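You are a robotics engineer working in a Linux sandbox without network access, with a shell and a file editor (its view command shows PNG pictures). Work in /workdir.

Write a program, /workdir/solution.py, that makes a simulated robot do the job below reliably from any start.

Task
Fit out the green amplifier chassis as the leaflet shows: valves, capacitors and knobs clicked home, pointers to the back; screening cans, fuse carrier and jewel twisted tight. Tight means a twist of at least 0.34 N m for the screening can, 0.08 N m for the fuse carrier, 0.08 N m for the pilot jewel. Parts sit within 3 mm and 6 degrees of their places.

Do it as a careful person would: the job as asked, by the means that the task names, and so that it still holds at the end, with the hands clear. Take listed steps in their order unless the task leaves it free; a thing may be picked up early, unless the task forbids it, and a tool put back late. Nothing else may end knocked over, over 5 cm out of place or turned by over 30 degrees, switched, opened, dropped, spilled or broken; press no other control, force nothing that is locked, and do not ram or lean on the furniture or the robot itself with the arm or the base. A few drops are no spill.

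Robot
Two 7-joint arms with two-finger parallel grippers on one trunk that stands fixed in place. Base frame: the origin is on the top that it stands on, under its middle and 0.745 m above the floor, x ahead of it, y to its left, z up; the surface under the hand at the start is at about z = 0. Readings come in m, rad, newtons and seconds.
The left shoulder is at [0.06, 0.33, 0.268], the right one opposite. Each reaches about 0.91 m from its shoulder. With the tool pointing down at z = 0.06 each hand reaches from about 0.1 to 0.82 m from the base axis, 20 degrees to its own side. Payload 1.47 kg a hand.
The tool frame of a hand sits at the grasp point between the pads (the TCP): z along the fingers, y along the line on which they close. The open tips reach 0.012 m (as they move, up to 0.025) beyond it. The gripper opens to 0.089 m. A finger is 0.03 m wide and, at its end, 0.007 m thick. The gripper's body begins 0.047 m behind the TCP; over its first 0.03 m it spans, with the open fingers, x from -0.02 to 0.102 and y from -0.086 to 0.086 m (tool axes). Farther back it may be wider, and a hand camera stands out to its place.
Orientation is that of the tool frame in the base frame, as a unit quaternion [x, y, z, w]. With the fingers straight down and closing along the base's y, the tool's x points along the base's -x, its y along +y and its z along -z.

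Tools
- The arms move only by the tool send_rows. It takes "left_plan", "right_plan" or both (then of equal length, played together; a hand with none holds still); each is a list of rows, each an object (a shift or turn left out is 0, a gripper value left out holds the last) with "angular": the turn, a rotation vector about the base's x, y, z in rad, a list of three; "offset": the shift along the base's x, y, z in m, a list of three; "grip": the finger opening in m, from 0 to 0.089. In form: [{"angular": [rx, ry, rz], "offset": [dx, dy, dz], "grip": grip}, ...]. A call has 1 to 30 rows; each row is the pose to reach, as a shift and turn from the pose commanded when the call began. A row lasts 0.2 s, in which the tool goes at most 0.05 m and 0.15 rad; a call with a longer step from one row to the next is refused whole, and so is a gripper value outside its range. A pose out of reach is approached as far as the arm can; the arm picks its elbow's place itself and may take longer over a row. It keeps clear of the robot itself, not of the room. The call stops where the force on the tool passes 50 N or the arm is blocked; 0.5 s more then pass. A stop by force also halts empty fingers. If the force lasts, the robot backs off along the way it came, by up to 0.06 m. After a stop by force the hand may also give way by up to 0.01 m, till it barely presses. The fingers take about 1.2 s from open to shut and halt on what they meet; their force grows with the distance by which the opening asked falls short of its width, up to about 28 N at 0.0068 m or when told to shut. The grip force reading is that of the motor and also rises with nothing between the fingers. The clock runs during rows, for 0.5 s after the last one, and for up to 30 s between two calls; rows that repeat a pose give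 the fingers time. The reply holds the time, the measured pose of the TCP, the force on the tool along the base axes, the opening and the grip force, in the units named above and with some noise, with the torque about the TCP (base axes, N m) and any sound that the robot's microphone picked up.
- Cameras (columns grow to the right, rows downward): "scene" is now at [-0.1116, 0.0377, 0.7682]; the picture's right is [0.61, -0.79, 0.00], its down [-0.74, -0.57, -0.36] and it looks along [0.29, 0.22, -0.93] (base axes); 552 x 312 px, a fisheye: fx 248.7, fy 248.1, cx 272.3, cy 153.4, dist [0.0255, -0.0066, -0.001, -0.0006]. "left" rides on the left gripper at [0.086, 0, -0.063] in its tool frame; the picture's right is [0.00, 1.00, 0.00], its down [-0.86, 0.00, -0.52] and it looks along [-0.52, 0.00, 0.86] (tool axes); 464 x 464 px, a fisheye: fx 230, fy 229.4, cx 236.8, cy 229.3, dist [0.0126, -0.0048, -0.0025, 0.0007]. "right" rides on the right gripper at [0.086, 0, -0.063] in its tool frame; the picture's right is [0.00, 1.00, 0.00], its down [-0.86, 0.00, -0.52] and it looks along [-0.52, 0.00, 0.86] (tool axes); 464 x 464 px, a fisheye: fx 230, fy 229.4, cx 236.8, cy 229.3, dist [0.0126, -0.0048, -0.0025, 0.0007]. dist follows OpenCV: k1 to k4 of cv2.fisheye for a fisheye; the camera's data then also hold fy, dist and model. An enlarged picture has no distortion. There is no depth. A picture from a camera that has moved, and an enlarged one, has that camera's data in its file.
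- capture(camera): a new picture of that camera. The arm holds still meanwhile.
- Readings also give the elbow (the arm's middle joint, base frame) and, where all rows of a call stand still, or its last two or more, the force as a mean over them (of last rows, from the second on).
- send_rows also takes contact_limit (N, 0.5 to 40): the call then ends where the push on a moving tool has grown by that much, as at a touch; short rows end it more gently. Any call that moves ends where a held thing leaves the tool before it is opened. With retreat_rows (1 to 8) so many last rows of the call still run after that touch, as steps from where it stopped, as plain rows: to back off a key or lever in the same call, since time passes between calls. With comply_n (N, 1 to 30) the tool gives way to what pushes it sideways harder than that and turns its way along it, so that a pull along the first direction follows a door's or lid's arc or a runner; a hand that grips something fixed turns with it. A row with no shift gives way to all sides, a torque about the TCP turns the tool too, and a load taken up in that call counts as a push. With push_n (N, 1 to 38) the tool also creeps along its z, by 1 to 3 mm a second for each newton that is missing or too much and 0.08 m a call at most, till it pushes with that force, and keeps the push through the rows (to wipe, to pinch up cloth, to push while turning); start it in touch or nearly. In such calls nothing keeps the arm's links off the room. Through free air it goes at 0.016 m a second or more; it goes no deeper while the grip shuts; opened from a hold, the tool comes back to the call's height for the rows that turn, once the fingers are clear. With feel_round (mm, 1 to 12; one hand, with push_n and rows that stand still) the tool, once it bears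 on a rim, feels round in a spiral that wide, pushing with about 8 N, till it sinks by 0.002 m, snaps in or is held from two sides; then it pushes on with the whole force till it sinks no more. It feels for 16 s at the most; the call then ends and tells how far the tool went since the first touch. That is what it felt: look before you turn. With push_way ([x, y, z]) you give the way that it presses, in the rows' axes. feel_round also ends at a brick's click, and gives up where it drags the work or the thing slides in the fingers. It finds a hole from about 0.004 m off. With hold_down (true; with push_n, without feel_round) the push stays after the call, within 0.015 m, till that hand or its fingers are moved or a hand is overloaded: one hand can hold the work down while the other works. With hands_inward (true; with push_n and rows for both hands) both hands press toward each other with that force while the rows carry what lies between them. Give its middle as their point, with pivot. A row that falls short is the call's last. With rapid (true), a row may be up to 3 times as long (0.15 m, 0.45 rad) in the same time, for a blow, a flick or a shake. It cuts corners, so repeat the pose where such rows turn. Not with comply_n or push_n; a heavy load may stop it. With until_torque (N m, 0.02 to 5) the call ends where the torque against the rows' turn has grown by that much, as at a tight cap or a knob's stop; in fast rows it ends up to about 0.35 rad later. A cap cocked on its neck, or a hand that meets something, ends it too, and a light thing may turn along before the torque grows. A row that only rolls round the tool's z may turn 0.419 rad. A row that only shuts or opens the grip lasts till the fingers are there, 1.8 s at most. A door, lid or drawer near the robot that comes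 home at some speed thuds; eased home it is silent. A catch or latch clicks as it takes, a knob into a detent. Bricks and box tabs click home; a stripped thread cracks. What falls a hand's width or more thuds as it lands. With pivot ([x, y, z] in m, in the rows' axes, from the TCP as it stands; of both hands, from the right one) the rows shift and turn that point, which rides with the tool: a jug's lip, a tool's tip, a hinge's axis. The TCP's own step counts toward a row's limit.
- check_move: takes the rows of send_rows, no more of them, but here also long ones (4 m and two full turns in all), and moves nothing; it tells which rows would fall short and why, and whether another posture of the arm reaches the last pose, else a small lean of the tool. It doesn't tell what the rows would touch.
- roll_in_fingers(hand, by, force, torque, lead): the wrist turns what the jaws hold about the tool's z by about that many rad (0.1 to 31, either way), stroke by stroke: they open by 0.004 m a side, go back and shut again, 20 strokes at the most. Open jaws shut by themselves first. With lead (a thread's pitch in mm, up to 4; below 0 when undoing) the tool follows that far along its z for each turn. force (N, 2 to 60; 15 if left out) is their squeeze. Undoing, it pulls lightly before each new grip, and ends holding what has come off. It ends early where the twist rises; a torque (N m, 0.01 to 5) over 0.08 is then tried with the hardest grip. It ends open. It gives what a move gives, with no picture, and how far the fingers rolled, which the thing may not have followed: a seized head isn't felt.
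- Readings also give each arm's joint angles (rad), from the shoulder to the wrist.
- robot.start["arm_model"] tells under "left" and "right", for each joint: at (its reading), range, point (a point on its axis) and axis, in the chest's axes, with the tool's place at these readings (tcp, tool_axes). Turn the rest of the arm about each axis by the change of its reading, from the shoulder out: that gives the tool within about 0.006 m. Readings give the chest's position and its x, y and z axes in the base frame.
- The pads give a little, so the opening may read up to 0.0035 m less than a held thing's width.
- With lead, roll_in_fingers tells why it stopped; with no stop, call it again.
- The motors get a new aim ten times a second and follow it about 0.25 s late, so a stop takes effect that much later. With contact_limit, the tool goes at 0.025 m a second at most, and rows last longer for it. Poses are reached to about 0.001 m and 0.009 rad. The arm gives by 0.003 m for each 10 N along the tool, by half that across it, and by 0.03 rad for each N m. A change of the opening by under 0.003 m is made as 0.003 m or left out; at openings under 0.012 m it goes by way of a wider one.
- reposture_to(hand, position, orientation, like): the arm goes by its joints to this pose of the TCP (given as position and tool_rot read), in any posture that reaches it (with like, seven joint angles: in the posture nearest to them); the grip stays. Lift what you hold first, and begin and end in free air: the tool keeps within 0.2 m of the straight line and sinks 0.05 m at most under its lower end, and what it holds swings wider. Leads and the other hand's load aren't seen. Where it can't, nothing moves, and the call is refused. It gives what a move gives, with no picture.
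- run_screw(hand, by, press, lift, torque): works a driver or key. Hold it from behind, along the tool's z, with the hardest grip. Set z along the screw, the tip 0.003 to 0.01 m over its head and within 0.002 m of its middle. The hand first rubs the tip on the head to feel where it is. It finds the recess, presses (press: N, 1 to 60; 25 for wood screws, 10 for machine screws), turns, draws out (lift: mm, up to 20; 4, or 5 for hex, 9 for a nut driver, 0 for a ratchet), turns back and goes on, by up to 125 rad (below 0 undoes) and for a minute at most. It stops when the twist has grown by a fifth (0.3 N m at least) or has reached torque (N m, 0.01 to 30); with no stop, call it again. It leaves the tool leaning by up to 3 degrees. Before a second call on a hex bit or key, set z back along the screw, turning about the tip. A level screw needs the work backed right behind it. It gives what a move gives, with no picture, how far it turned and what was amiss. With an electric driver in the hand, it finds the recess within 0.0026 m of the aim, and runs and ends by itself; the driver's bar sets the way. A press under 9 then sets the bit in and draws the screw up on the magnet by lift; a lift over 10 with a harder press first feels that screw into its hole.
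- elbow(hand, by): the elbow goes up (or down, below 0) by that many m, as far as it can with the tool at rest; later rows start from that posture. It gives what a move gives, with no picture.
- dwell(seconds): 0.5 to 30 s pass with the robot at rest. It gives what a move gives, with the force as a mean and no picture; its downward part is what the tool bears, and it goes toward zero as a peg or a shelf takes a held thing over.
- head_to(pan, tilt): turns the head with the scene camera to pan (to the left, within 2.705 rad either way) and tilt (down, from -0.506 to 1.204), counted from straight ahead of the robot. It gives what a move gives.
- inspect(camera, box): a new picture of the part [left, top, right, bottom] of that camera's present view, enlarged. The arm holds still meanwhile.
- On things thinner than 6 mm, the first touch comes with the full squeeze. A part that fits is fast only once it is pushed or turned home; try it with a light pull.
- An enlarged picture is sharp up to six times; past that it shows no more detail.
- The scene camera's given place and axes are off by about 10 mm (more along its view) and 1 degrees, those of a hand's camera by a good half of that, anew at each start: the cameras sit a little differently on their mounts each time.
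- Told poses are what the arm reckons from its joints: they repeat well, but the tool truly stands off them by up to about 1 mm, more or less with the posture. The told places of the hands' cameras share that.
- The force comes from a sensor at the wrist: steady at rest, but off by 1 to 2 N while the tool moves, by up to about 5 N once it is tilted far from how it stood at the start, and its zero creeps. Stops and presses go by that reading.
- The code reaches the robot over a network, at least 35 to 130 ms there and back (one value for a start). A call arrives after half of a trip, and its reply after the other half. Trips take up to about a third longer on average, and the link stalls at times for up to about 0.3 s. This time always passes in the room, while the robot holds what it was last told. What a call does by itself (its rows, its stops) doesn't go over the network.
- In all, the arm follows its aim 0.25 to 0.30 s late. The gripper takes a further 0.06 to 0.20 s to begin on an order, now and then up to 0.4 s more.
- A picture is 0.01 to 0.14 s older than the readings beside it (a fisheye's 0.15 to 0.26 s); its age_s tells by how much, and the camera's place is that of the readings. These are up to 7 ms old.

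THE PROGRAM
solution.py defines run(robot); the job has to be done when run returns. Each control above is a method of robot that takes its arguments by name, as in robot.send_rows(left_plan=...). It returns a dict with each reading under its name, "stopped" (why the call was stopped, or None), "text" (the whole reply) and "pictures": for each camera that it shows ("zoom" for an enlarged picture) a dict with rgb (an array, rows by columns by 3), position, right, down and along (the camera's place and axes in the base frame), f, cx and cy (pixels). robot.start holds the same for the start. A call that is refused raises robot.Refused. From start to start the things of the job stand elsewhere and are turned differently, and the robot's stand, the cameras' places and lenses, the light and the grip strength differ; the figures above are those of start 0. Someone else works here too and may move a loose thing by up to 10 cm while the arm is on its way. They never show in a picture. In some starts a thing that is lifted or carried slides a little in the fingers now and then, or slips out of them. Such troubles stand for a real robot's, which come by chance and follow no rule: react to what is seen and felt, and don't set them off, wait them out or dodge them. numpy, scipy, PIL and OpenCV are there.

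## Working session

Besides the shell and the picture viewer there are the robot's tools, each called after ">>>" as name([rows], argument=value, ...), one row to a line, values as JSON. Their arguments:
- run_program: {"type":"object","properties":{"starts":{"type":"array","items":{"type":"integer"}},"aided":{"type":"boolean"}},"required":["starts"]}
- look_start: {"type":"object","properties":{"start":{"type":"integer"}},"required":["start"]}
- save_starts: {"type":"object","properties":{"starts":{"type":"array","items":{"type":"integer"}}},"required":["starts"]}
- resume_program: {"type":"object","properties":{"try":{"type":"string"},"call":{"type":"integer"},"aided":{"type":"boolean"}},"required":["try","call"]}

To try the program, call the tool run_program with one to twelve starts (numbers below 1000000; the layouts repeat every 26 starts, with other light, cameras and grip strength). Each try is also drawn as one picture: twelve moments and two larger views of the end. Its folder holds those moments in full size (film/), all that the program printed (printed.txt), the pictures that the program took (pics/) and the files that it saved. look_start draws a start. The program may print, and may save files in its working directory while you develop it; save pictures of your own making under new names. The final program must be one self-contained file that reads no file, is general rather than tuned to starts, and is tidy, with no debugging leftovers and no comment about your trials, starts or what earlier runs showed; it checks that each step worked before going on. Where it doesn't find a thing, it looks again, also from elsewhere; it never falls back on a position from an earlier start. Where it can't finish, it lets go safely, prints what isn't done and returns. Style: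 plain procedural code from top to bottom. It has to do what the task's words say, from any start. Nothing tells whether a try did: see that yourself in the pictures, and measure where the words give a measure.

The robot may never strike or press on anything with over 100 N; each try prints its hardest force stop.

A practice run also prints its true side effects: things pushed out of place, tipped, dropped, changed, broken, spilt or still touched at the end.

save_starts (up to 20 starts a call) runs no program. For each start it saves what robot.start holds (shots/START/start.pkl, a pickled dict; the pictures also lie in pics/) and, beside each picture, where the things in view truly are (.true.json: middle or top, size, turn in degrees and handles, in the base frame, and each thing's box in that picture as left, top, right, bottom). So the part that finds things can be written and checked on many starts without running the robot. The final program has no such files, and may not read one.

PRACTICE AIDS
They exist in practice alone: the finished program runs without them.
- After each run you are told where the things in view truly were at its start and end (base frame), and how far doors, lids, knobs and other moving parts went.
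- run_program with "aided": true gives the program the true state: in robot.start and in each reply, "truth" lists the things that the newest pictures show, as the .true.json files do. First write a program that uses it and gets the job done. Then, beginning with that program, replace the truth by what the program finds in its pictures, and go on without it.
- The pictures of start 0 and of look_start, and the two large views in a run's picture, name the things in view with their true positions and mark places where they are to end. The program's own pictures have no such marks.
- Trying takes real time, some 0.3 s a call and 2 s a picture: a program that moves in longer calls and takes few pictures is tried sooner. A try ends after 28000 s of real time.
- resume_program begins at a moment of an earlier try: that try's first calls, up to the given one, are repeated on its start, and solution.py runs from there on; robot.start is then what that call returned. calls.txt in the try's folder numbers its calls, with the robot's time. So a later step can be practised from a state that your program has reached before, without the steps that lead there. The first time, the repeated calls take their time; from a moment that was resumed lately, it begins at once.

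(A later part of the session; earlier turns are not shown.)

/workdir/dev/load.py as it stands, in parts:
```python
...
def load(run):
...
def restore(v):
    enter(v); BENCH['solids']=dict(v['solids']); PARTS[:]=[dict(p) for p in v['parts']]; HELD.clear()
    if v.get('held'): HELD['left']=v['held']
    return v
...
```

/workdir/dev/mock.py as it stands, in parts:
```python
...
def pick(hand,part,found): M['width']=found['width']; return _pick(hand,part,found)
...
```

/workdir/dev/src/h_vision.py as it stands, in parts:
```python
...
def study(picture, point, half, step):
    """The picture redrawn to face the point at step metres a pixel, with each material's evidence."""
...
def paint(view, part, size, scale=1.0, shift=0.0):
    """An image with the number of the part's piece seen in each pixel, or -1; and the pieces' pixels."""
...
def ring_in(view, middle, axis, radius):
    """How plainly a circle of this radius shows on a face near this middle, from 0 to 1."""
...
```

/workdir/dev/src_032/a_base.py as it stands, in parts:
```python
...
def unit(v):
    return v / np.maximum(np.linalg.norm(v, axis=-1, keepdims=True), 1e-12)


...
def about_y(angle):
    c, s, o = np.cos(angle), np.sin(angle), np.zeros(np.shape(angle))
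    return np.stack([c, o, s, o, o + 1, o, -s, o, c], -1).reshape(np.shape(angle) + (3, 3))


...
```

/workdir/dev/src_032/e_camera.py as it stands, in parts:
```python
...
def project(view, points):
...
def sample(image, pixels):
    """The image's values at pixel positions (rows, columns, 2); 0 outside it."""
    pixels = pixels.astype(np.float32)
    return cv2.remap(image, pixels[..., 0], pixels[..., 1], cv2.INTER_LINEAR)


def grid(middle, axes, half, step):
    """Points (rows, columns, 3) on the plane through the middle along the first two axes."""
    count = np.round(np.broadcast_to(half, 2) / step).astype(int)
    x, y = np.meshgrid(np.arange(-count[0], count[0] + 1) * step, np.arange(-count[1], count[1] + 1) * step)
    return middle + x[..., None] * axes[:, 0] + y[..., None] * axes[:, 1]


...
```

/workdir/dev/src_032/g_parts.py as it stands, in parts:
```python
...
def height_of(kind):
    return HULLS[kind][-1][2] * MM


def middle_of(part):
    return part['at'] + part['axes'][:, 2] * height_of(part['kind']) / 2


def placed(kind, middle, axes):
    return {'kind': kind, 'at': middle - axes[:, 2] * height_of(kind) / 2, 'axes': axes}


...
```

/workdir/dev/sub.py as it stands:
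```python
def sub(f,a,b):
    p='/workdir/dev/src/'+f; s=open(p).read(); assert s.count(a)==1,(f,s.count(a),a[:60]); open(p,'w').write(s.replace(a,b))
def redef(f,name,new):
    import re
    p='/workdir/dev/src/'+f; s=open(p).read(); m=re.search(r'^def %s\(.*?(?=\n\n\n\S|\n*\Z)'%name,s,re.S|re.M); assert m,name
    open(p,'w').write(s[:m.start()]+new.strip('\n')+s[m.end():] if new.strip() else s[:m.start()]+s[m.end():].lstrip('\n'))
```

```bash
cd /workdir; cat dev/src/m_main.py dev/src/k_work.py
```

```text
# ---------------------------------------------------------------- the job

ORDER = ('knob', 'jewel', 'fuse', 'capacitor', 'small valve', 'can', 'footed valve')


def move_aside(hand, part, found):
    dbg('  rest plan', part['kind'], in_bench(middle_of(part)).round(), 'cost %.1f' % found['cost'], '->', in_bench(middle_of(found['put']['goal'])).round(), found['put']['goal']['axes'][:, 2].round(1))
    part['moves'] = part.get('moves', 0) + 1
    if pick(hand, part, found):
        put_down(hand, found['put'])
        get_rid(hand, found)


def make_room(hand, parts):
    """Move a loose neighbour away from parts that the hand cannot get at. False if there is none to move."""
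    others = [(np.linalg.norm(middle_of(other) - middle_of(part)), other) for part in parts for other in PARTS
              if other is not part and not other.get('fitted') and other['kind'] != 'small valve']
    for gap, other in sorted(others, key=lambda pair: pair[0]):
        found = gap < 0.13 and plan_rest(hand, other)
        if found:
            move_aside(hand, other, found)
            return True
    return False


def clear_the_back(hand):
    """Fetch the tall parts from behind the chassis, before fitted ones stand in the way."""
    for _ in range(10):
        behind = [part for part in PARTS if part['kind'] in ORDER[3:] and part.get('fetched', 0) < 4
                  and in_bench(middle_of(part))[1] > 85 and abs(in_bench(middle_of(part))[0]) < 200]
        if not behind:
            break
        part = min(behind, key=lambda part: part.get('fetched', 0))
        part['fetched'], found = part.get('fetched', 0) + 1, plan_rest(hand, part)
        if found:
            move_aside(hand, part, found)
        else:
            shove(hand, part)
        take_stock(hand)


def candidates_for(hand, kind, place):
    """The loose parts that belong in this place. If there is none beyond suspicion, the bench is searched
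    again; and if that brings nothing better, the suspects are believed."""
    for side in (None, UP, unit(on_bench(0, -500, 1000) - on_bench(0, 0, 0))):
        take_stock(hand, () if side is None else survey(hand, side))
        parts = [part for part in loose(kind) if part['brown'] == (place == BROWN_SOCKET)]
        if not all(map(suspect, parts)):
            return [part for part in parts if not suspect(part)]
    for part in parts:
        part['doubt'] = -np.inf
    return parts


def choose(hand, parts, place):
    """The part to take next and the plan for it: into the place if that is easy enough, or else to a
    better spot on the bench."""
    plans = [(part, plan_fit(hand, part, place)) for part in parts if part['sure'] or part.get('moves', 0) > 1]
    plans = [(found['cost'] - 1.5 * part.get('moves', 0), part, dict(found, fits=True)) for part, found in plans if found]
    if min([cost for cost, _, _ in plans], default=np.inf) > 2.2:
        others = [(part, plan_rest(hand, part)) for part in parts]
        plans += [(1.5 + 0.5 * found['cost'] + part.get('moves', 0), part, found) for part, found in others if found]
    return min(plans, key=lambda option: option[0], default=(0, None, None))[1:]


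def fit(hand, kind, place):
    """Bring a part of this kind into this place, and twist it tight if it is made for that."""
    BARRED.clear()
    for _ in range(20):
        if BENCH.pop('doubted', False):
            follow_chassis(hand)
        parts = candidates_for(hand, kind, place)
        part, found = choose(hand, parts, place)
        if not found:
            dbg('  NO PLAN', len(parts), len(BARRED))
            if not (parts and BARRED or make_room(hand, parts) or any(shove(hand, part) for part in parts)):
                for part in parts:
                    part['doubt'] += 3
                if not any(map(suspect, parts)):
                    return False
            BARRED.clear()
        elif not found.get('fits'):
            move_aside(hand, part, found)
        else:
            dbg('  fit plan', in_bench(middle_of(part)).round(), 'cost %.1f' % found['cost'], 'lean %.0f' % np.degrees(np.arccos(min(1, -found['held']['axes'][2, 2]))))
            if pick(hand, part, found):
                if insert(hand, found['put']):
                    break
                dbg('  INSERT FAILED')
                bar(found['put'])
                BENCH['doubted'] = True
                get_rid(hand, found)
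    else:
        return False
    let_go(hand, found['put']['back'], fitted=True, examined=True)
    part.update(at=on_bench(*place[:2], SEATED[kind] + TWISTED.get(kind, 0)), axes=found['put']['goal']['axes'])
    BARRED.clear()
    return kind not in TWISTED or (twist_can if kind == 'can' else screw_in)(hand, part)


def name_of(kind, place):
    if kind == 'footed valve':
        return 'the brown-footed valve' if place == BROWN_SOCKET else 'a black-footed valve'
    return {'jewel': 'the pilot jewel', 'fuse': 'the fuse carrier', 'can': 'a screening can'}.get(kind, 'a ' + kind)


def try_to_fit(hand, kind, place):
    """Fit a part. If the robot refuses a call, empty the hand and try once more."""
    for _ in range(2):
        try:
            return fit(hand, kind, place)
        except NOW['robot'].Refused as refusal:
            print('The robot refused a call:', refusal)
            get_rid(hand, {})
    return False


def run(robot):
    NOW.update(robot.start, robot=robot)
    note_mounts(robot.start['pictures'])
    hand = 'left'
    if not find_chassis():
        print('Nothing is done: the chassis was not found.')
        return
    take_turn(hand)
    if not (calibrate(hand) or calibrate(hand)):
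        print('Nothing is done: the sockets could not be measured.')
        return
    take_stock(hand, survey(hand, UP, (4, 2)))
    if any(missing(kind) > 0 for kind in PLACES):
        dbg_stock()
        take_stock(hand, survey(hand, unit(on_bench(0, -500, 1000) - on_bench(0, 0, 0))))
    dbg_stock()
    clear_the_back(hand)
    undone = []
    for kind in ORDER:
        for place in PLACES[kind]:
            dbg_step(kind, place)
            if (kind == 'can' and ('small valve', place) in undone) or not try_to_fit(hand, kind, place):
                undone.append((kind, place))
                dbg('FAILED', kind)
    travel(hand, PARKED[hand])
    print('Not done: ' + ', '.join(name_of(*step) for step in undone) if undone else 'All parts are fitted.')
# ---------------------------------------------------------------- handling

ENTRY = {                                   # mm above its seat at which a part first meets its fitting
    'knob': 13, 'jewel': 18, 'fuse': 19, 'capacitor': 18, 'small valve': 8, 'can': 63, 'footed valve': 14,
}
TWISTED = {                                 # mm above its seat at which a part rests when it is ready to be turned
    'jewel': 4.5, 'fuse': 5, 'can': 3,
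}


def holding(hand):
    """Whether the fingers are still as far apart as the part is wide."""
    return gap_of(hand) > HELD[hand]['width'] - 0.005


def bar(way):
    BARRED.append((way['position'], way['axes']))


def carried(hand):
    return in_base(HELD[hand], *pose_of(hand))


def grip_to(hand, gap):
    if abs(gap_of(hand) - gap) > 0.002:
        set_grip(hand, gap)


def back_out(hand, back):
    """Draw the tool straight back, with the robot's own guard against a touch."""
    return slide(hand, pose_of(hand)[0] + back, step=0.015)


def lift(hand, back):
    """Raise what the hand holds into free air: straight up if there is room, or else the way the hand came."""
    (position, axes), solids = pose_of(hand), obstacles(hand)
    for rise in (0.07 * UP, 0.045 * UP, back + 0.02 * UP, back):
        joints = follow(hand, joints_of(hand), position + rise, axes)
        way = position + np.linspace(0.3, 1, 6)[:, None] * rise
        if (joints is not None and arm_room(hand, joints[None], tool_balls(hand), solids)[0] > 0.005
                and room_for(way, axes, hand_balls(gap_of(hand)), solids).min() > 0):
            break
    slide(hand, position + min(0.012, rise[2]) * UP, step=0.006)
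    slide(hand, position + rise, step=0.015)
    return rise


def still_there(hand, part):
    """Whether the part still lies as it was seen, judged from just before it."""
    view = close_view(hand, part)
    if not view or outline(view, part) is None:
        return True
    fit = rate([view], refine([view], part, (0.003, 0.003, 0.0003, 0.01, 0.01, 0.1)))
    shift, telling = middle_of(fit) - middle_of(part), 0 if part['kind'] == 'knob' else 2
    dbg_fit('before', fit, [view], shift=shift)
    return (merit(fit) > -0.9 and np.linalg.norm(shift) < 0.0045
            and fit['axes'][:, telling] @ part['axes'][:, telling] > 0.99)


def pick(hand, part, found):
    """Take the part as planned and lift it. False if the hand comes away empty."""
    position, axes, back = found['position'], found['axes'], found['back']
    grip_to(hand, found['gap'])
    if not go_and_settle(hand, found['joints'], (position + back, axes)):
        bar(found)
        return False
    part['examined'] = False
    if not still_there(hand, part) and np.linalg.norm(part.get('balked', np.inf) - middle_of(part)) > 0.003:
        part['balked'] = middle_of(part)
        return False
    if slide(hand, position, axes, step=0.02, contact_limit=6):
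        set_grip(hand, 0)
        dbg('  gripped %.1f of %.1f' % (gap_of(hand) / MM, found['width'] / MM), NOW[hand + '_ft_force'], 'off', (pose_of(hand)[0] - position) / MM)
        if -0.004 < gap_of(hand) - found['width'] < 0.003:
            HELD[hand] = dict(found['held'], width=found['width'], seen=part)
            forget(part)
            found['rise'] = lift(hand, back)
            return still_held(hand)
        set_grip(hand, min(0.089, max(found['gap'], gap_of(hand) + 0.006)))
    dbg('  pick failed', (pose_of(hand)[0] - position) / MM, NOW[hand + '_ft_force'])
    part['doubt'] += 1
    bar(found)
    back_out(hand, position + back - pose_of(hand)[0])
    return False


def still_held(hand):
    """Whether the part is still in the hand. If it is not, it is noted as lying somewhere below."""
    if not holding(hand):
        call('dwell', seconds=2)
    if gap_of(hand) > 0.004:
        return True
    print('The %s slipped out of the fingers.' % HELD[hand]['kind'])
    dbg('  SLIPPED at', in_bench(pose_of(hand)[0]).round())
    lying = placed(HELD[hand]['kind'], middle_of(carried(hand)), about_y(np.pi / 2))
    leave(hand, dict(lying, at=lying['at'] + (floor_under(lying['at']) - corners_of(lying)[:, 2].min()) * UP))
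    return False


def leave(hand, pose, **state):
    """Note that the held part now has this pose."""
    part = HELD.pop(hand)['seen']
    part.update(at=pose['at'], axes=pose['axes'], **state)
    PARTS.append(part)
    return part


def let_go(hand, back, **state):
    pose = carried(hand)
    set_grip(hand, min(0.089, HELD[hand]['width'] + LET_GO))
    part = leave(hand, pose, **state)
    back_out(hand, back)
    return part


def poses_in_hand(hand):
    """The pose of the part in the hand as it was believed and as the camera sees it now, the likelier first.
    The part may have slid along the pads or swung between them."""
    part, (position, axes) = carried(hand), pose_of(hand)
    view = close_view(hand, part)
    if not view:
        return [HELD[hand]] * 2

    def seen_from(x, z, angle):
        swung = turn(angle * axes[:, 1])
        start = placed(part['kind'], position + swung @ (middle_of(part) - position) + axes @ vec(x, 0, z) * MM,
                       swung @ part['axes'])
        return rate([view], refine([view], start, (0.003, 0.0005, 0.003, 0.02, 0.15, 0.02), axes=axes))

    def likeliest(fits):
        return max(fits, key=lambda fit: fit['sharp'] - 8 * np.linalg.norm(middle_of(fit) - middle_of(part)))

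    shifts, was = ((0, 0), (5, 0), (-5, 0), (0, 6), (0, -6)), rate([view], part)
    fit = likeliest([seen_from(x, z, 0) for x, z in shifts])
    if fit['sharp'] < 0.85:
        fit = likeliest([fit] + [seen_from(x, z, angle) for x, z in shifts for angle in (0.25, -0.25, 0.5, -0.5)])
    seen = dict(HELD[hand], **in_tool(fit, position, axes))
    dbg_fit('in hand', fit, [view], was=was, axes=axes)
    moved = fit['sharp'] - was['sharp'] > (0.09 if fit['sharp'] > 0.9 else 0.15)
    return [seen, HELD[hand]] if moved else [HELD[hand], seen]


def put_down(hand, put):
    """Carry the held part to where the plan puts it, lower it till it touches and let it go."""
    position, axes, back = put['position'], put['axes'], put['back']
    arrived = travel(hand, put['joints'], (position + back, axes))
    if not still_held(hand):
        return
    if not arrived or not slide(hand, position + 0.012 * UP, axes, step=0.015):
        bar(put)
        return
    for _ in range(3):
        slide(hand, position - 0.003 * UP, axes, step=0.003, contact_limit=4)
        if pose_of(hand)[0][2] < position[2] + 0.002:
            break
    dbg('  put down', (pose_of(hand)[0] - position) / MM, NOW[hand + '_ft_force'])
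    if still_held(hand):
        let_go(hand, back)


def get_rid(hand, found):
    """Empty the hand safely: where the part was taken from, on a free spot, or else straight below."""
    if hand in HELD and 'rise' in found:
        joints = follow(hand, found['joints'], found['position'] + found['rise'], found['axes'])
        put_down(hand, dict(found, joints=found['joints'] if joints is None else joints, back=found['rise']))
    for _ in range(3):
        if hand in HELD:
            held, spots = HELD[hand], free_spots(hand, carried(hand))
            put = way_to_put(hand, held, held['width'], rests(held, held['width'], spots), obstacles(hand))
            if put:
                put_down(hand, put)
    if hand in HELD:
        slide(hand, pose_of(hand)[0] * (1, 1, 0), step=0.01, contact_limit=6)
        let_go(hand, 0.06 * UP)


def shove(hand, part):
    """Push a part out of a tight spot with the shut fingers. False if there is no way to do that."""
    way = plan_push(hand, part)
    if not way:
        return False
    position, axes, back, push = way['position'], way['axes'], way['back'], way['push']
    dbg('  push plan', part['kind'], in_bench(middle_of(part)).round(), (push @ BENCH['axes'] / MM).round(), (BENCH['axes'].T @ axes).T.round(1).tolist())
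    set_grip(hand, 0)
    bar(way)
    if go_and_settle(hand, way['joints'], (position + back, axes)):
        if slide(hand, position, axes, step=0.02, contact_limit=6):
            slide(hand, position + push + 0.004 * unit(push), axes, step=0.01, contact_limit=6)
            dbg('  pushed', ((pose_of(hand)[0] - position) @ BENCH['axes'] / MM).round(), NOW[hand + '_ft_force'])
            part['at'] = part['at'] + (pose_of(hand)[0] - position - 0.004 * unit(push)) * (1, 1, 0)
            back_out(hand, -0.004 * unit(push))
        back_out(hand, back)
    part['examined'] = False
    return True


def press(hand, force, **options):
    """Push straight down with this force for a moment. True if something was heard to snap home."""
    reply = send(hand, [{'offset': [0, 0, 0]}] * 8, push_n=force, push_way=[0, 0, -1], **options)
    dbg('  press', force, 'at', in_bench(carried(hand)['at']).round(1) if hand in HELD else '', NOW[hand + '_ft_force'], reply['stopped'] or '', heard(reply))
    return 'snap' in heard(reply)


def heard(reply):
    return ' '.join(line for line in reply['text'].splitlines() if line.startswith('heard'))


def push_home(hand, goal):
    """Push the held part from just over its fitting into it, and hard only if it has entered. True once it
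    has snapped in, or for a part that is twisted, once it lies deep enough."""
    kind = goal['kind']

    def height():
        return (carried(hand)['at'] - goal['at'])[2] / MM

    for _ in range(20):
        before = height()
        if press(hand, 6, comply_n=1):
            return True
        if before - height() < 1.5 or not holding(hand):
            break
    if kind in TWISTED or not holding(hand):
        return holding(hand) and height() < TWISTED[kind] + 5
    before = height()
    if press(hand, 14, comply_n=1):
        return True
    entered = height() < 0.5 * ENTRY[kind] or (before - height() > 1.1 and 'valve' in kind)
    return entered and holding(hand) and (press(hand, 26) or press(hand, 26))


def insert(hand, put):
    """Bring the held part over its place and into it. False, with the part still held or lost, if it fails."""
    goal = put['goal']
    arrived = go_and_settle(hand, put['joints'], (put['position'] + put['back'], put['axes']))
    if not still_held(hand) or not arrived or not holding(hand):
        return False
    for attempt in range(6):
        likelier, other = poses_in_hand(hand)
        HELD[hand] = other if attempt == 1 else likelier
        position, axes = tool_for(HELD[hand], goal)
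        if np.linalg.norm(turn_between(put['axes'], axes)) > 0.17:
            break
        aside = 0.0022 * about_z((0, 0, 0, 2, 1, 3)[attempt] * np.pi / 2) @ unit(np.cross(axes[:, 1], UP)) * (attempt > 1)
        over = position + aside + (ENTRY[goal['kind']] + 4) * MM * UP
        slide(hand, over, axes, step=0.012, contact_limit=8)
        if apart(pose_of(hand), (vec(*over[:2], pose_of(hand)[0][2]), axes)) > 0.004:
            break
        if push_home(hand, goal):
            return True
        if not still_held(hand):
            return False
        slide(hand, vec(*pose_of(hand)[0][:2], over[2] + 0.003), step=0.01)
    slide(hand, put['position'] + put['back'], put['axes'], step=0.015)
    return False
```

```bash
cd /workdir; cat dev/sub.py; cat > /tmp/e.py <<'EOF'
exec(open('/workdir/dev/sub.py').read())
redef('j_stock','right_way_up','''def top_shows(view, part):
    """Above 0 if the end that the view shows looks like the part's top, which is how the pose has it.
    A can has a small hole in its top and a wide one below; a capacitor's top is lighter than its wall."""
    axis = part['axes'][:, 2]
    end = part['at'] + height_of(part['kind']) * axis
    if part['kind'] == 'can':
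        return (ring_in(view, end, axis, 0.0058) - ring_in(view, end, axis, 0.0121) + 0.08) / 0.17
    reds, wall = view['logs'][..., 0], paint(view, part, len(view['rgb']))[0] == 0
    face = sample(reds, project(view, grid(end, part['axes'], 0.007, 0.001)))
    return (np.median(face) - np.median(reds[wall]) - 0.28) / 0.25 if wall.any() else 0


def right_way_up(views, part):
    """The part with its ends the right way round, and whether the views leave no doubt of that."""
    kind, middle, vote = part['kind'], middle_of(part), 0
    if kind not in ('can', 'capacitor'):
        return dict(part, sure=True)
    other_way = dict(part, **placed(kind, middle, part['axes'] @ about_y(np.pi)))
    for view in views:
        facing = unit(view['eye'] - middle) @ part['axes'][:, 2]
        if abs(facing) > 0.48:
            vote += top_shows(view, part) if facing > 0 else -top_shows(view, other_way)
    return dict(part if vote >= 0 else other_way, sure=abs(vote) > 1, vote=abs(vote))
''')
EOF
python3 /tmp/e.py; grep -n "def right_way_up" -B14 -A14 dev/src/j_stock.py | head -60; cat dev/src/g_parts.py; cat dev/load.py
```

```text
def sub(f,a,b):
    p='/workdir/dev/src/'+f; s=open(p).read(); assert s.count(a)==1,(f,s.count(a),a[:60]); open(p,'w').write(s.replace(a,b))
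def redef(f,name,new):
    import re
    p='/workdir/dev/src/'+f; s=open(p).read(); m=re.search(r'^def %s\(.*?(?=\n\n\n\S|\n*\Z)'%name,s,re.S|re.M); assert m,name
    open(p,'w').write(s[:m.start()]+new.strip('\n')+s[m.end():] if new.strip() else s[:m.start()]+s[m.end():].lstrip('\n'))
104-    return dict(part, at=pose['at'] + drop * UP, axes=pose['axes']) if abs(drop) < 0.0025 else part
105-
106-
107-def best_fit(views, part):
108-    """The pose near that of the part that suits the views best."""
109-    kind, middle = part['kind'], middle_of(part)
110-    poses = [leaning for pose in search(views[0], kind, middle, 0.016, 0.001, rest_turns(kind, 72), 6)
111-             for leaning in leanings(views[0], pose)]
112-    fits = [rate(views, settled(refine(views, pose, (0.01, 0.01, 0.004, 0.2, 0.2, 0.3))))
113-            for pose in poses + [placed(kind, middle, part['axes'])]]
114-    fits += [rate(views, refine(views, pose, (3e-4, 3e-4, 1e-4, 1e-3, 1e-3, 1e-3))) for pose in in_rack(kind, middle, 0.03)]
115-    return max(fits, key=lambda fit: fit['score'] * (1.2 if fit.get('racked') else 1))
116-
117-
118:def right_way_up(views, part):
119-    """The part with its ends the right way round, and whether the views leave no doubt of that.
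120-    A can has a small hole in its top and a wide one below, a capacitor a light disc on top."""
121-    kind, middle, axis, vote = part['kind'], middle_of(part), part['axes'][:, 2], 0
122-    if kind not in ('can', 'capacitor'):
123-        return dict(part, sure=True)
124-    other_way = dict(part, **placed(kind, middle, part['axes'] @ about_y(np.pi)))
125-    for view in views:
126-        facing = unit(view['eye'] - middle) @ axis
127-        if abs(facing) > 0.48 and kind == 'can':
128-            end = middle + np.sign(facing) * axis * height_of(kind) / 2
129-            vote += np.sign(facing) * (ring_in(view, end, axis, 0.0058) - ring_in(view, end, axis, 0.0121) + 0.08) / 0.17
130-        elif abs(facing) > 0.48:
131-            vote += (rate([view], part)['score'] - rate([view], other_way)['score']) / 350
132-    return dict(part if vote >= 0 else other_way, sure=abs(vote) > 1, vote=abs(vote))
# ---------------------------------------------------------------- the parts

def turned(*profile):
    """The corners of a body of revolution, from (radius, height) pairs in mm."""
    ring = about_z(np.arange(24) * np.pi / 12)[:, :, 0]
    return np.vstack([radius * ring + height * UP for radius, height in profile]) * MM


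def prism(low, high, *half_outline):
    return np.array([(x, side * y, z) for x, y in half_outline for side in (1, -1) for z in (low, high)]) * MM


# A part's own frame has its origin in the middle of its underside, z up, and x along a knob's pointer.
# Its shape is a stack of convex pieces, each of one material.
SHAPES = {
    'knob': [('cream', turned((11.4, 0), (11.4, 5.5))),
             ('cream', prism(5.5, 21, (-12, 6.4), (5.3, 6.4), (16.7, 0.8))),
             ('line', prism(21, 21.1, (0, 0.8), (15.5, 0.8)))],
    'jewel': [('mirror', turned((11.3, 0), (11.3, 14))), ('metal', turned((11.3, 14), (11.3, 14.1))),
              ('red', turned((9.2, 14.1), (8, 18), (5, 21.3), (1, 22.7)))],
    'fuse': [('metal', turned((3, 0), (3, 10.7))), ('black', turned((3.7, 10.7), (3.7, 18))),
             ('black', turned((11.5, 18), (11.5, 30.3), (10, 31.3)))],
    'capacitor': [('blue', turned((16, 0), (17.3, 1.4), (17.3, 68.6), (16, 70))),
                  ('disc', turned((13.5, 70), (13.5, 70.1)))],
    'small valve': [('pins', turned((6.5, 0), (6.5, 6))),
                    ('glass', turned((9, 6), (10.4, 8), (10.4, 47), (9, 51.5), (6, 54.6), (2, 56)))],
    'can': [('mirror', turned((14.6, 0), (14.6, 0.1))), ('metal', turned((14.6, 0.1), (14.6, 69.4))),
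            ('mirror', turned((14.6, 69.4), (14.6, 69.5)))],
    'footed valve': [('pins', turned((3.8, 0), (9.8, 2), (9.8, 13.3))),
                     ('foot', turned((15.6, 13.3), (16.3, 14.1), (16.3, 39.3))),
                     ('glass', turned((15.1, 39.3), (15.1, 76.7), (13.6, 81.6), (9.4, 85.5), (3.3, 87.7)))],
}
HULLS = {                                   # mm: radius and heights of the cylinders that hold a part
    'knob': [(11.5, 0, 5.5), (6, 5.5, 21)], 'jewel': [(11.4, 0, 15), (8, 15, 23)], 'fuse': [(3.7, 0, 18), (11.7, 18, 31.3)],
    'capacitor': [(17.5, 0, 70)], 'small valve': [(6.5, 0, 6), (10.5, 6, 56)], 'can': [(14.8, 0, 69.5)],
    'footed valve': [(10, 0, 12.5), (16.2, 12.5, 90)],
}
RACK_HOLES = {'small valve': [(-223.5, y, 21) for y in (-75, -5, 65)],      # bench mm of the underside
              'footed valve': [(-291.5, y, 15) for y in (-75, -5, 65)]}


def height_of(kind):
    return HULLS[kind][-1][2] * MM


def middle_of(part):
    return part['at'] + part['axes'][:, 2] * height_of(part['kind']) / 2


def placed(kind, middle, axes):
    return {'kind': kind, 'at': middle - axes[:, 2] * height_of(kind) / 2, 'axes': axes}


def corners_of(part):
    return part['at'] + np.vstack([corners for _, corners in SHAPES[part['kind']]]) @ part['axes'].T


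def part_solids(part):
    at, axes = part['at'], part['axes']
    solids = [(at + axes[:, 2] * (low + high) / 2 * MM, axes, vec(radius, (high - low) / 2) * MM)
              for radius, low, high in HULLS[part['kind']]]
    if part['kind'] == 'knob':
        solids.append((at + axes @ vec(2.4, 0, 13.3) * MM, axes, vec(14.4, 6.4, 7.7) * MM))
    return solids


def part_balls(part):
    """The part as a set of small balls on its outside."""
    balls = []
    for radius, low, high in HULLS[part['kind']]:
        heights = np.linspace(low + 2, high - 2, int((high - low) / 14) + 2)
        balls += [turned(*[(radius - 2, z) for z in heights])[::3]]
    if part['kind'] == 'knob':
        balls += [prism(8, 19, (-10, 4.4), (14.7, 0))]
    centres = part['at'] + np.vstack(balls) @ part['axes'].T
    return np.c_[centres, np.full(len(centres), 0.002)]


def floor_under(point):
    """The height of the table, the board, the rack or the chassis under this point."""
    x, y, _ = in_bench(point)
    tops = [z1 for x0, x1, y0, y1, _, z1 in (BOXES[name] for name in ('board', 'rack', 'chassis'))
            if x0 < x < x1 and y0 < y < y1]
    return max(tops, default=0) * MM


def rest_turns(kind, count):
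    """The ways in which a loose part can lie or stand, in so many headings."""
    yaws = about_z(np.arange(count) * 2 * np.pi / count)
    if kind == 'knob':
        return np.array([yaw @ turn([lean, 0, 0]) for lean in (0, 1.8, -1.8, np.pi) for yaw in yaws[::2]])
    lying = {'fuse': (np.pi / 2, 1.15), 'jewel': (np.pi / 2, 2.29)}.get(kind, (np.pi / 2,))
    standing = {'footed valve': (), 'small valve': (0,)}.get(kind, (0, np.pi))
    return np.array([yaw @ about_y(lean) for lean in lying for yaw in yaws] + [about_y(lean) for lean in standing])


import glob,pickle,json,sys,time
exec(''.join(open(f).read() for f in sorted(glob.glob('/workdir/dev/src/[a-y]_*.py'))))
np.set_printoptions(precision=3,suppress=True,linewidth=170)
def std_bench(s): set_bench(vec(0.4555,0.2494,0)+(0.0355*vec(1,1,0) if s%26==2 else 0),np.radians(-135))
def load(run):
    L=pickle.load(open(f'/workdir/runs/{run}'+'/log.pkl','rb'))
    for v in L:
        if 'png' in v: v['rgb']=cv2.imdecode(v['png'],1)
    for v in L:
        for p in v.get('parts',[])+[v.get('part') or {},v.get('held') or {}]:
            if p.get('kind') in('black valve','brown valve'): p['kind']='footed valve'
    if run.startswith('021'):
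        for v in L:
            o,y=v['bench']; v['eye']=v['eye']+(o[2]-0.0011)*v['left'][0][1][:,2]; v['bench']=(o*(1,1,0),y)
    return L
def montage(ims,cols,out='/workdir/dev/v.png',scale=1):
    ims=[cv2.resize(np.ascontiguousarray(i),None,fx=scale,fy=scale,interpolation=cv2.INTER_AREA) if scale!=1 else i for i in ims]
    h=max(i.shape[0] for i in ims); w=max(i.shape[1] for i in ims); M=np.zeros((-(-len(ims)//cols)*h,cols*w,3),np.uint8)
    for k,i in enumerate(ims): r,c=divmod(k,cols); M[r*h:r*h+i.shape[0],c*w:c*w+i.shape[1]]=i if i.ndim==3 else i[...,None]
    cv2.imwrite(out,M[:,:,::-1])
def draw_solid(im,v,solid,col=(255,255,0)):
    m,ax,h=solid
    if len(h)==3:
        import itertools
        for a in range(3):
            for s in itertools.product((1,-1),repeat=2):
                P=np.zeros((12,3)); P[:,a]=np.linspace(-1,1,12); P[:,[i for i in range(3) if i!=a]]=s; P=m+(P*h)@ax.T
                if ((P-v['eye'])@v['axes'][:,2]>0.02).all(): cv2.polylines(im,[(project(v,P)*16).astype(np.int32)],False,col,1,cv2.LINE_AA,4)
    else:
        t=np.linspace(0,6.3,40)
        for s in (1,-1):
            P=m+np.c_[h[0]*np.cos(t),h[0]*np.sin(t),s*h[1]+0*t]@ax.T
            if ((P-v['eye'])@v['axes'][:,2]>0.02).all(): cv2.polylines(im,[(project(v,P)*16).astype(np.int32)],False,col,1,cv2.LINE_AA,4)
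def ray(v,uv):
    x=(uv[0]-v['cx'])/v['f']; y=(uv[1]-v['cy'])/v.get('fy',v['f']) if v.get('model') else (uv[1]-v['cy'])/v['f']
    if v.get('model'):
        td=np.hypot(x,y); t=td
        for _ in range(8): t=td/np.polyval([*v['dist'][::-1],1],t*t)
        return v['axes']@vec(np.sin(t)*x/td,np.sin(t)*y/td,np.cos(t))
    return v['axes']@unit(vec(x,y,1))
def tri(*obs):
    M=np.zeros((3,3)); b=np.zeros(3)
    for v,uv in obs: d=ray(v,uv); Q=np.eye(3)-np.outer(d,d); M+=Q; b+=Q@v['eye']
    P=np.linalg.solve(M,b); return in_bench(P).round(1),round(1000*max(np.linalg.norm(np.cross(P-v['eye'],ray(v,uv))) for v,uv in obs),1)
def onz(v,uv,z):
    d=ray(v,uv); return in_bench(v['eye']+d*(z*MM+BENCH['origin'][2]-v['eye'][2])/d[2]).round(1)
def plane(v,P0,ex,ey,xr,yr,res,tick=20):
    xs=np.arange(xr[0],xr[1],res); ys=np.arange(yr[1],yr[0],-res); X,Y=np.meshgrid(xs,ys)
    P=BENCH['origin']+((vec(*P0)+X[...,None]*vec(*ex)+Y[...,None]*vec(*ey))*MM)@BENCH['axes'].T
    im=sample(v['rgb'],project(v,P)).copy()
    for x in np.arange(np.ceil(xr[0]/tick)*tick,xr[1],tick):
        c=int((x-xr[0])/res); cv2.putText(im,'%d'%x,(c+2,12),0,0.36,(255,255,0))
        for y in np.arange(np.ceil(yr[0]/tick)*tick,yr[1],tick):
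            r=int((yr[1]-y)/res); cv2.circle(im,(c,r),1,(255,255,0),-1)
            if x<xr[0]+tick: cv2.putText(im,'%d'%y,(2,r-2),0,0.36,(255,255,0))
    return im
KIND={'pointer knob':'knob','pilot jewel':'jewel','fuse carrier':'fuse','tall can capacitor':'capacitor','small glass valve':'small valve','screening can':'can','black-footed valve':'footed valve','brown-footed valve':'footed valve'}
def enter(v):
    """restore NOW and BENCH for a logged picture"""
    set_bench(*v['bench'])
    for h in HANDS:
        (p,R),q,g=v[h]; NOW[h+'_position']=p; NOW[h+'_tool_rot']=Rotation.from_matrix(R).as_quat(); NOW[h+'_joint angles']=q; NOW[h+'_finger_gap']=g
        if 'mounts' in v: MOUNTS[h]=dict(v['mounts'][h],rgb=np.zeros((464,464,3),np.uint8))
    if 'gripper' not in v: v['gripper']=gripper_solids(v.get('hand','left'))
    return v
def overlay(view,parts,cols=((255,255,0),(0,255,255),(255,0,255)),txt=None):
    im=view['rgb'].copy()
    for p,c in zip(parts,list(cols)+[(255,255,0)]*30):
        o=outline(view,p)
        if o is None: continue
        for u in project(view,o[0]): cv2.circle(im,tuple(np.int32(u*16).tolist()),10,c,-1,cv2.LINE_AA,4)
    if txt:
        for k,t in enumerate(txt.split('\n')): cv2.putText(im,t,(3,16+17*k),0,0.55,(255,255,255),1,cv2.LINE_AA)
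    return im
def dbg(*a,**k): pass
dbg_yaw=dbg_keep=dbg_fit=dbg_pictures=dbg_stock=dbg_step=dbg
def restore(v):
    enter(v); BENCH['solids']=dict(v['solids']); PARTS[:]=[dict(p) for p in v['parts']]; HELD.clear()
    if v.get('held'): HELD['left']=v['held']
    return v
def at_call(run,n):
    L=load(run); return restore([v for v in L if v['n']<=n and v['tag']=='close'][-1])
def rooms(hand,Q,balls,thr=0.035):
    S=obstacles(hand); names=list(BENCH['solids'])+['o1','o2','o3']+[p['kind'] for p in PARTS for _ in part_solids(p)]; out={}
    for n,s in zip(names,S):
        r=arm_room(hand,Q,balls,[s]); r0=arm_room(hand,Q,balls,[rod(vec(5,5,5),vec(5,5,6),0.1)])
        if r.min()<min(thr,r0.min()-1e-6): out[n]=(round(r.min()*1000),int(r.argmin()))
    out['self/table']=(round(r0.min()*1000),int(r0.argmin())); return outTraceback (most recent call last):
  File "/tmp/e.py", line 2, in <module>
    redef('j_stock','right_way_up','''def top_shows(view, part):
    ~~~~~^^^^^^^^^^^^^^^^^^^^^^^^^^^^^^^^^^^^^^^^^^^^^^^^^^^^^^^
        """Above 0 if the end that the view shows looks like the part's top, which is how the pose has it.
        ^^^^^^^^^^^^^^^^^^^^^^^^^^^^^^^^^^^^^^^^^^^^^^^^^^^^^^^^^^^^^^^^^^^^^^^^^^^^^^^^^^^^^^^^^^^^^^^^^^
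    ...<20 lines>...
        return dict(part if vote >= 0 else other_way, sure=abs(vote) > 1, vote=abs(vote))
        ^^^^^^^^^^^^^^^^^^^^^^^^^^^^^^^^^^^^^^^^^^^^^^^^^^^^^^^^^^^^^^^^^^^^^^^^^^^^^^^^^
    ''')
    ^^^^
  File "<string>", line 5, in redef
FileNotFoundError: [Errno 2] No such file or directory: '/workdir/dev/src/j_stock'
```

```bash
cd /workdir; sed -i "s/redef('j_stock'/redef('j_stock.py'/" /tmp/e.py; python3 /tmp/e.py; sed -n 115,142p dev/src/j_stock.py; cat > dev/t69.py <<'EOF'
exec(open('/workdir/dev/load.py').read())
import collections
rows=pickle.load(open('/workdir/dev/exams.pkl','rb')); pick=collections.defaultdict(list); out=[]
for run,seq,rej in rows:
    if run>='026' and seq[-1]['kind']=='capacitor' and seq[-1]['err']<9: pick[run].append([s['n'] for s in seq])
for run in pick:
    L={v['n']:v for v in pickle.load(open(f'/workdir/runs/{run}/log.pkl','rb')) if v['tag']=='close'}
    for ns in pick[run]:
        votes=[]; last=L[ns[-1]]['part']
        for n in ns:
            v=L[n]; v['rgb']=cv2.imdecode(v['png'],1); restore(v); view=study(v,middle_of(v['part']),0.065,0.065/210)
            f=right_way_up([view],last); votes.append(round(f['vote']*np.sign(f['axes'][:,2]@last['axes'][:,2]),1))
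        print(run,ns,np.round(last['axes'][2,2],1),[float(x) for x in votes],'<<<<' if sum(votes)<1 else '',flush=True)
EOF
OMP_NUM_THREADS=1 timeout 550 python3 dev/t69.py > dev/o0.txt 2>&1; wc -l dev/o0.txt; grep '<<<<' dev/o0.txt | cut -c1-150 | head -40
```

```text
    return max(fits, key=lambda fit: fit['score'] * (1.2 if fit.get('racked') else 1))


def top_shows(view, part):
    """Above 0 if the end that the view shows looks like the part's top, which is how the pose has it.
    A can has a small hole in its top and a wide one below; a capacitor's top is lighter than its wall."""
    axis = part['axes'][:, 2]
    end = part['at'] + height_of(part['kind']) * axis
    if part['kind'] == 'can':
        return (ring_in(view, end, axis, 0.0058) - ring_in(view, end, axis, 0.0121) + 0.08) / 0.17
    reds, wall = view['logs'][..., 0], paint(view, part, len(view['rgb']))[0] == 0
    face = sample(reds, project(view, grid(end, part['axes'], 0.007, 0.001)))
    return (np.median(face) - np.median(reds[wall]) - 0.28) / 0.25 if wall.any() else 0


def right_way_up(views, part):
    """The part with its ends the right way round, and whether the views leave no doubt of that."""
    kind, middle, vote = part['kind'], middle_of(part), 0
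    if kind not in ('can', 'capacitor'):
        return dict(part, sure=True)
    other_way = dict(part, **placed(kind, middle, part['axes'] @ about_y(np.pi)))
    for view in views:
        facing = unit(view['eye'] - middle) @ part['axes'][:, 2]
        if abs(facing) > 0.48:
            vote += top_shows(view, part) if facing > 0 else -top_shows(view, other_way)
    return dict(part if vote >= 0 else other_way, sure=abs(vote) > 1, vote=abs(vote))


130 dev/o0.txt
026_start26 [214, 217] -0.0 [0.0, -1.4] <<<<
026_start26 [482, 486] -0.0 [0.0, -2.1] <<<<
026_start26 [547, 550] 0.0 [0.0, -2.9] <<<<
026_start32 [177, 180] 0.3 [0.0, -1.5] <<<<
026_start36 [203, 206] -0.0 [0.0, -1.6] <<<<
026_start38 [191, 194] 0.0 [0.0, -1.5] <<<<
026_start38 [391, 394] 0.0 [0.0, -0.3] <<<<
026_start39 [208, 211] 0.0 [0.0, -1.8] <<<<
026_start40 [203, 206] -0.0 [0.0, -1.4] <<<<
026_start40 [482, 485] -0.0 [0.0, -0.6] <<<<
026_start41 [154, 157] 0.0 [0.0, -1.4] <<<<
026_start41 [160, 163] 0.2 [0.0, -2.4] <<<<
026_start41 [463, 466] -0.0 [0.0, -0.5] <<<<
026_start41 [507, 510] -0.0 [0.0, -0.7] <<<<
026_start42 [193, 196] -0.0 [0.0, -2.5] <<<<
026_start43 [191, 194] -0.0 [0.0, -1.2] <<<<
026_start44 [195, 198] 0.0 [0.0, -1.6] <<<<
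026_start44 [201, 204] 0.0 [0.0, -2.3] <<<<
026_start44 [609, 612] -0.0 [0.0, -2.5] <<<<
026_start44 [630, 633] 0.0 [0.0, 0.9] <<<<
030_start28 [188, 191] -0.0 [0.0, -2.8] <<<<
030_start29 [196, 199, 202, 205] 0.0 [0.0, 0.0, 0.0, 0.0] <<<<
030_start30 [183, 186] 0.0 [0.0, -1.7] <<<<
030_start30 [189, 192] 0.0 [0.0, -1.6] <<<<
030_start33 [194, 197] 0.3 [0.0, -2.5] <<<<
030_start45 [193, 197] 0.0 [0.0, -1.9] <<<<
030_start45 [442, 445] -0.1 [0.0, 0.0] <<<<
030_start47 [211, 215] 0.0 [0.0, -2.6] <<<<
030_start49 [425, 428] -0.0 [0.0, -1.2] <<<<
030_start51 [184, 187] 0.0 [0.0, -1.5] <<<<
030_start51 [445, 448] 0.0 [0.0, -0.8] <<<<
031_start29 [208, 211, 214, 217] 0.0 [0.0, 0.0, 0.0, 0.0] <<<<
032_start29 [195, 198, 201, 204] 0.0 [0.0, 0.0, 0.0, 0.0] <<<<
032_start29 [425, 428] -0.0 [0.0, -3.1] <<<<
032_start29 [450, 453] 0.0 [0.0, -3.1] <<<<
032_start35 [181, 185] 0.2 [0.0, -1.6] <<<<
032_start37 [494, 497] -0.0 [0.0, -2.2] <<<<
032_start37 [579, 582] -0.0 [0.0, -2.2] <<<<
032_start37 [614, 617] -0.0 [0.0, -2.2] <<<<
032_start49 [426, 429] -0.0 [0.0, -2.1] <<<<
```

```bash
cd /workdir; cat dev/a.txt dev/b.txt | cut -c1-200 | tail; ls -la dev/exg*; ps aux | grep t67 | grep -v grep | wc -l; python3 - <<'EOF'
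import re,numpy as np
v=[abs(sum(eval(l[l.rindex('['):l.rindex(']')+1]))) for l in open('/workdir/dev/o0.txt')]
print(np.histogram(v,[0,0.01,0.3,0.6,1,1.5,2,3,10]))
EOF
```

```text
2
(array([ 4,  0,  2,  4, 19, 27, 43, 31]), array([ 0.  ,  0.01,  0.3 ,  0.6 ,  1.  ,  1.5 ,  2.  ,  3.  , 10.  ]))ls: cannot access 'dev/exg*': No such file or directory
```

```bash
cd /workdir; for i in $(seq 56); do if [ $(ps aux | grep t67.py | grep -v grep | wc -l) -eq 0 ]; then break; fi; sleep 10; done; cat dev/a.txt dev/b.txt | cut -c1-200 | tail; ls -la dev/exg*
```

```text
88
99
-rw-r--r-- 1 agent agent 18220 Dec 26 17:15 dev/exg0.pkl
-rw-r--r-- 1 agent agent 20446 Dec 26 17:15 dev/exg1.pkl
```

```bash
cd /workdir; python3 - <<'EOF'
import pickle,numpy as np
R=pickle.load(open('dev/exg0.pkl','rb'))+pickle.load(open('dev/exg1.pkl','rb'))
def f(r): return '%s n%d %s at %s credit %.2f %s old %.1f err %.1f/%.1f mist %d fixed %d'%(r['run'],r['n'],r['kind'],r['at'],r['credit'],r['ms'],r['old'],r['err'],r['olderr'],r['mistaken'],r['fixed'])
real=[r for r in R if r['real']]; ph=[r for r in R if not r['real']]
print(len(real),len(ph))
print('REAL problems')
for r in real:
    if r['credit']<0.6 or r['mistaken'] or r['fixed'] or r['err']>r['olderr']+1: print(f(r))
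print('PHANTOMS accepted')
for r in ph:
    if r['credit']>=0 and not r['mistaken'] and not r['fixed']: print(f(r))
EOF
```

```text
153 34
REAL problems
030_start30 n120 can at [174.   5.  27.] credit 0.48 [0.4, 0.5] old 0.5 err 1.8/1.8 mist 0 fixed 0
026_start42 n108 can at [384. -62.  27.] credit 0.54 [0.7, 0.5] old 0.5 err 2.1/2.2 mist 0 fixed 0
032_start52 n390 can at [-259. -269.   35.] credit 0.53 [0.2, 0.5] old 0.5 err 0.6/0.6 mist 0 fixed 0
032_start56 n114 can at [174.   5.  27.] credit 0.55 [0.3, 0.6] old 0.5 err 1.7/1.7 mist 0 fixed 0
PHANTOMS accepted
032_start53 n188 footed valve at [-327. -135.   28.] credit 0.44 [-0.1, 0.4] old 0.5 err 10.9/10.7 mist 0 fixed 0
030_start29 n763 can at [-101. -271.   48.] credit 0.69 [0.7, 0.7, 0.5, 0.4] old 0.4 err 301.7/301.7 mist 0 fixed 0
```

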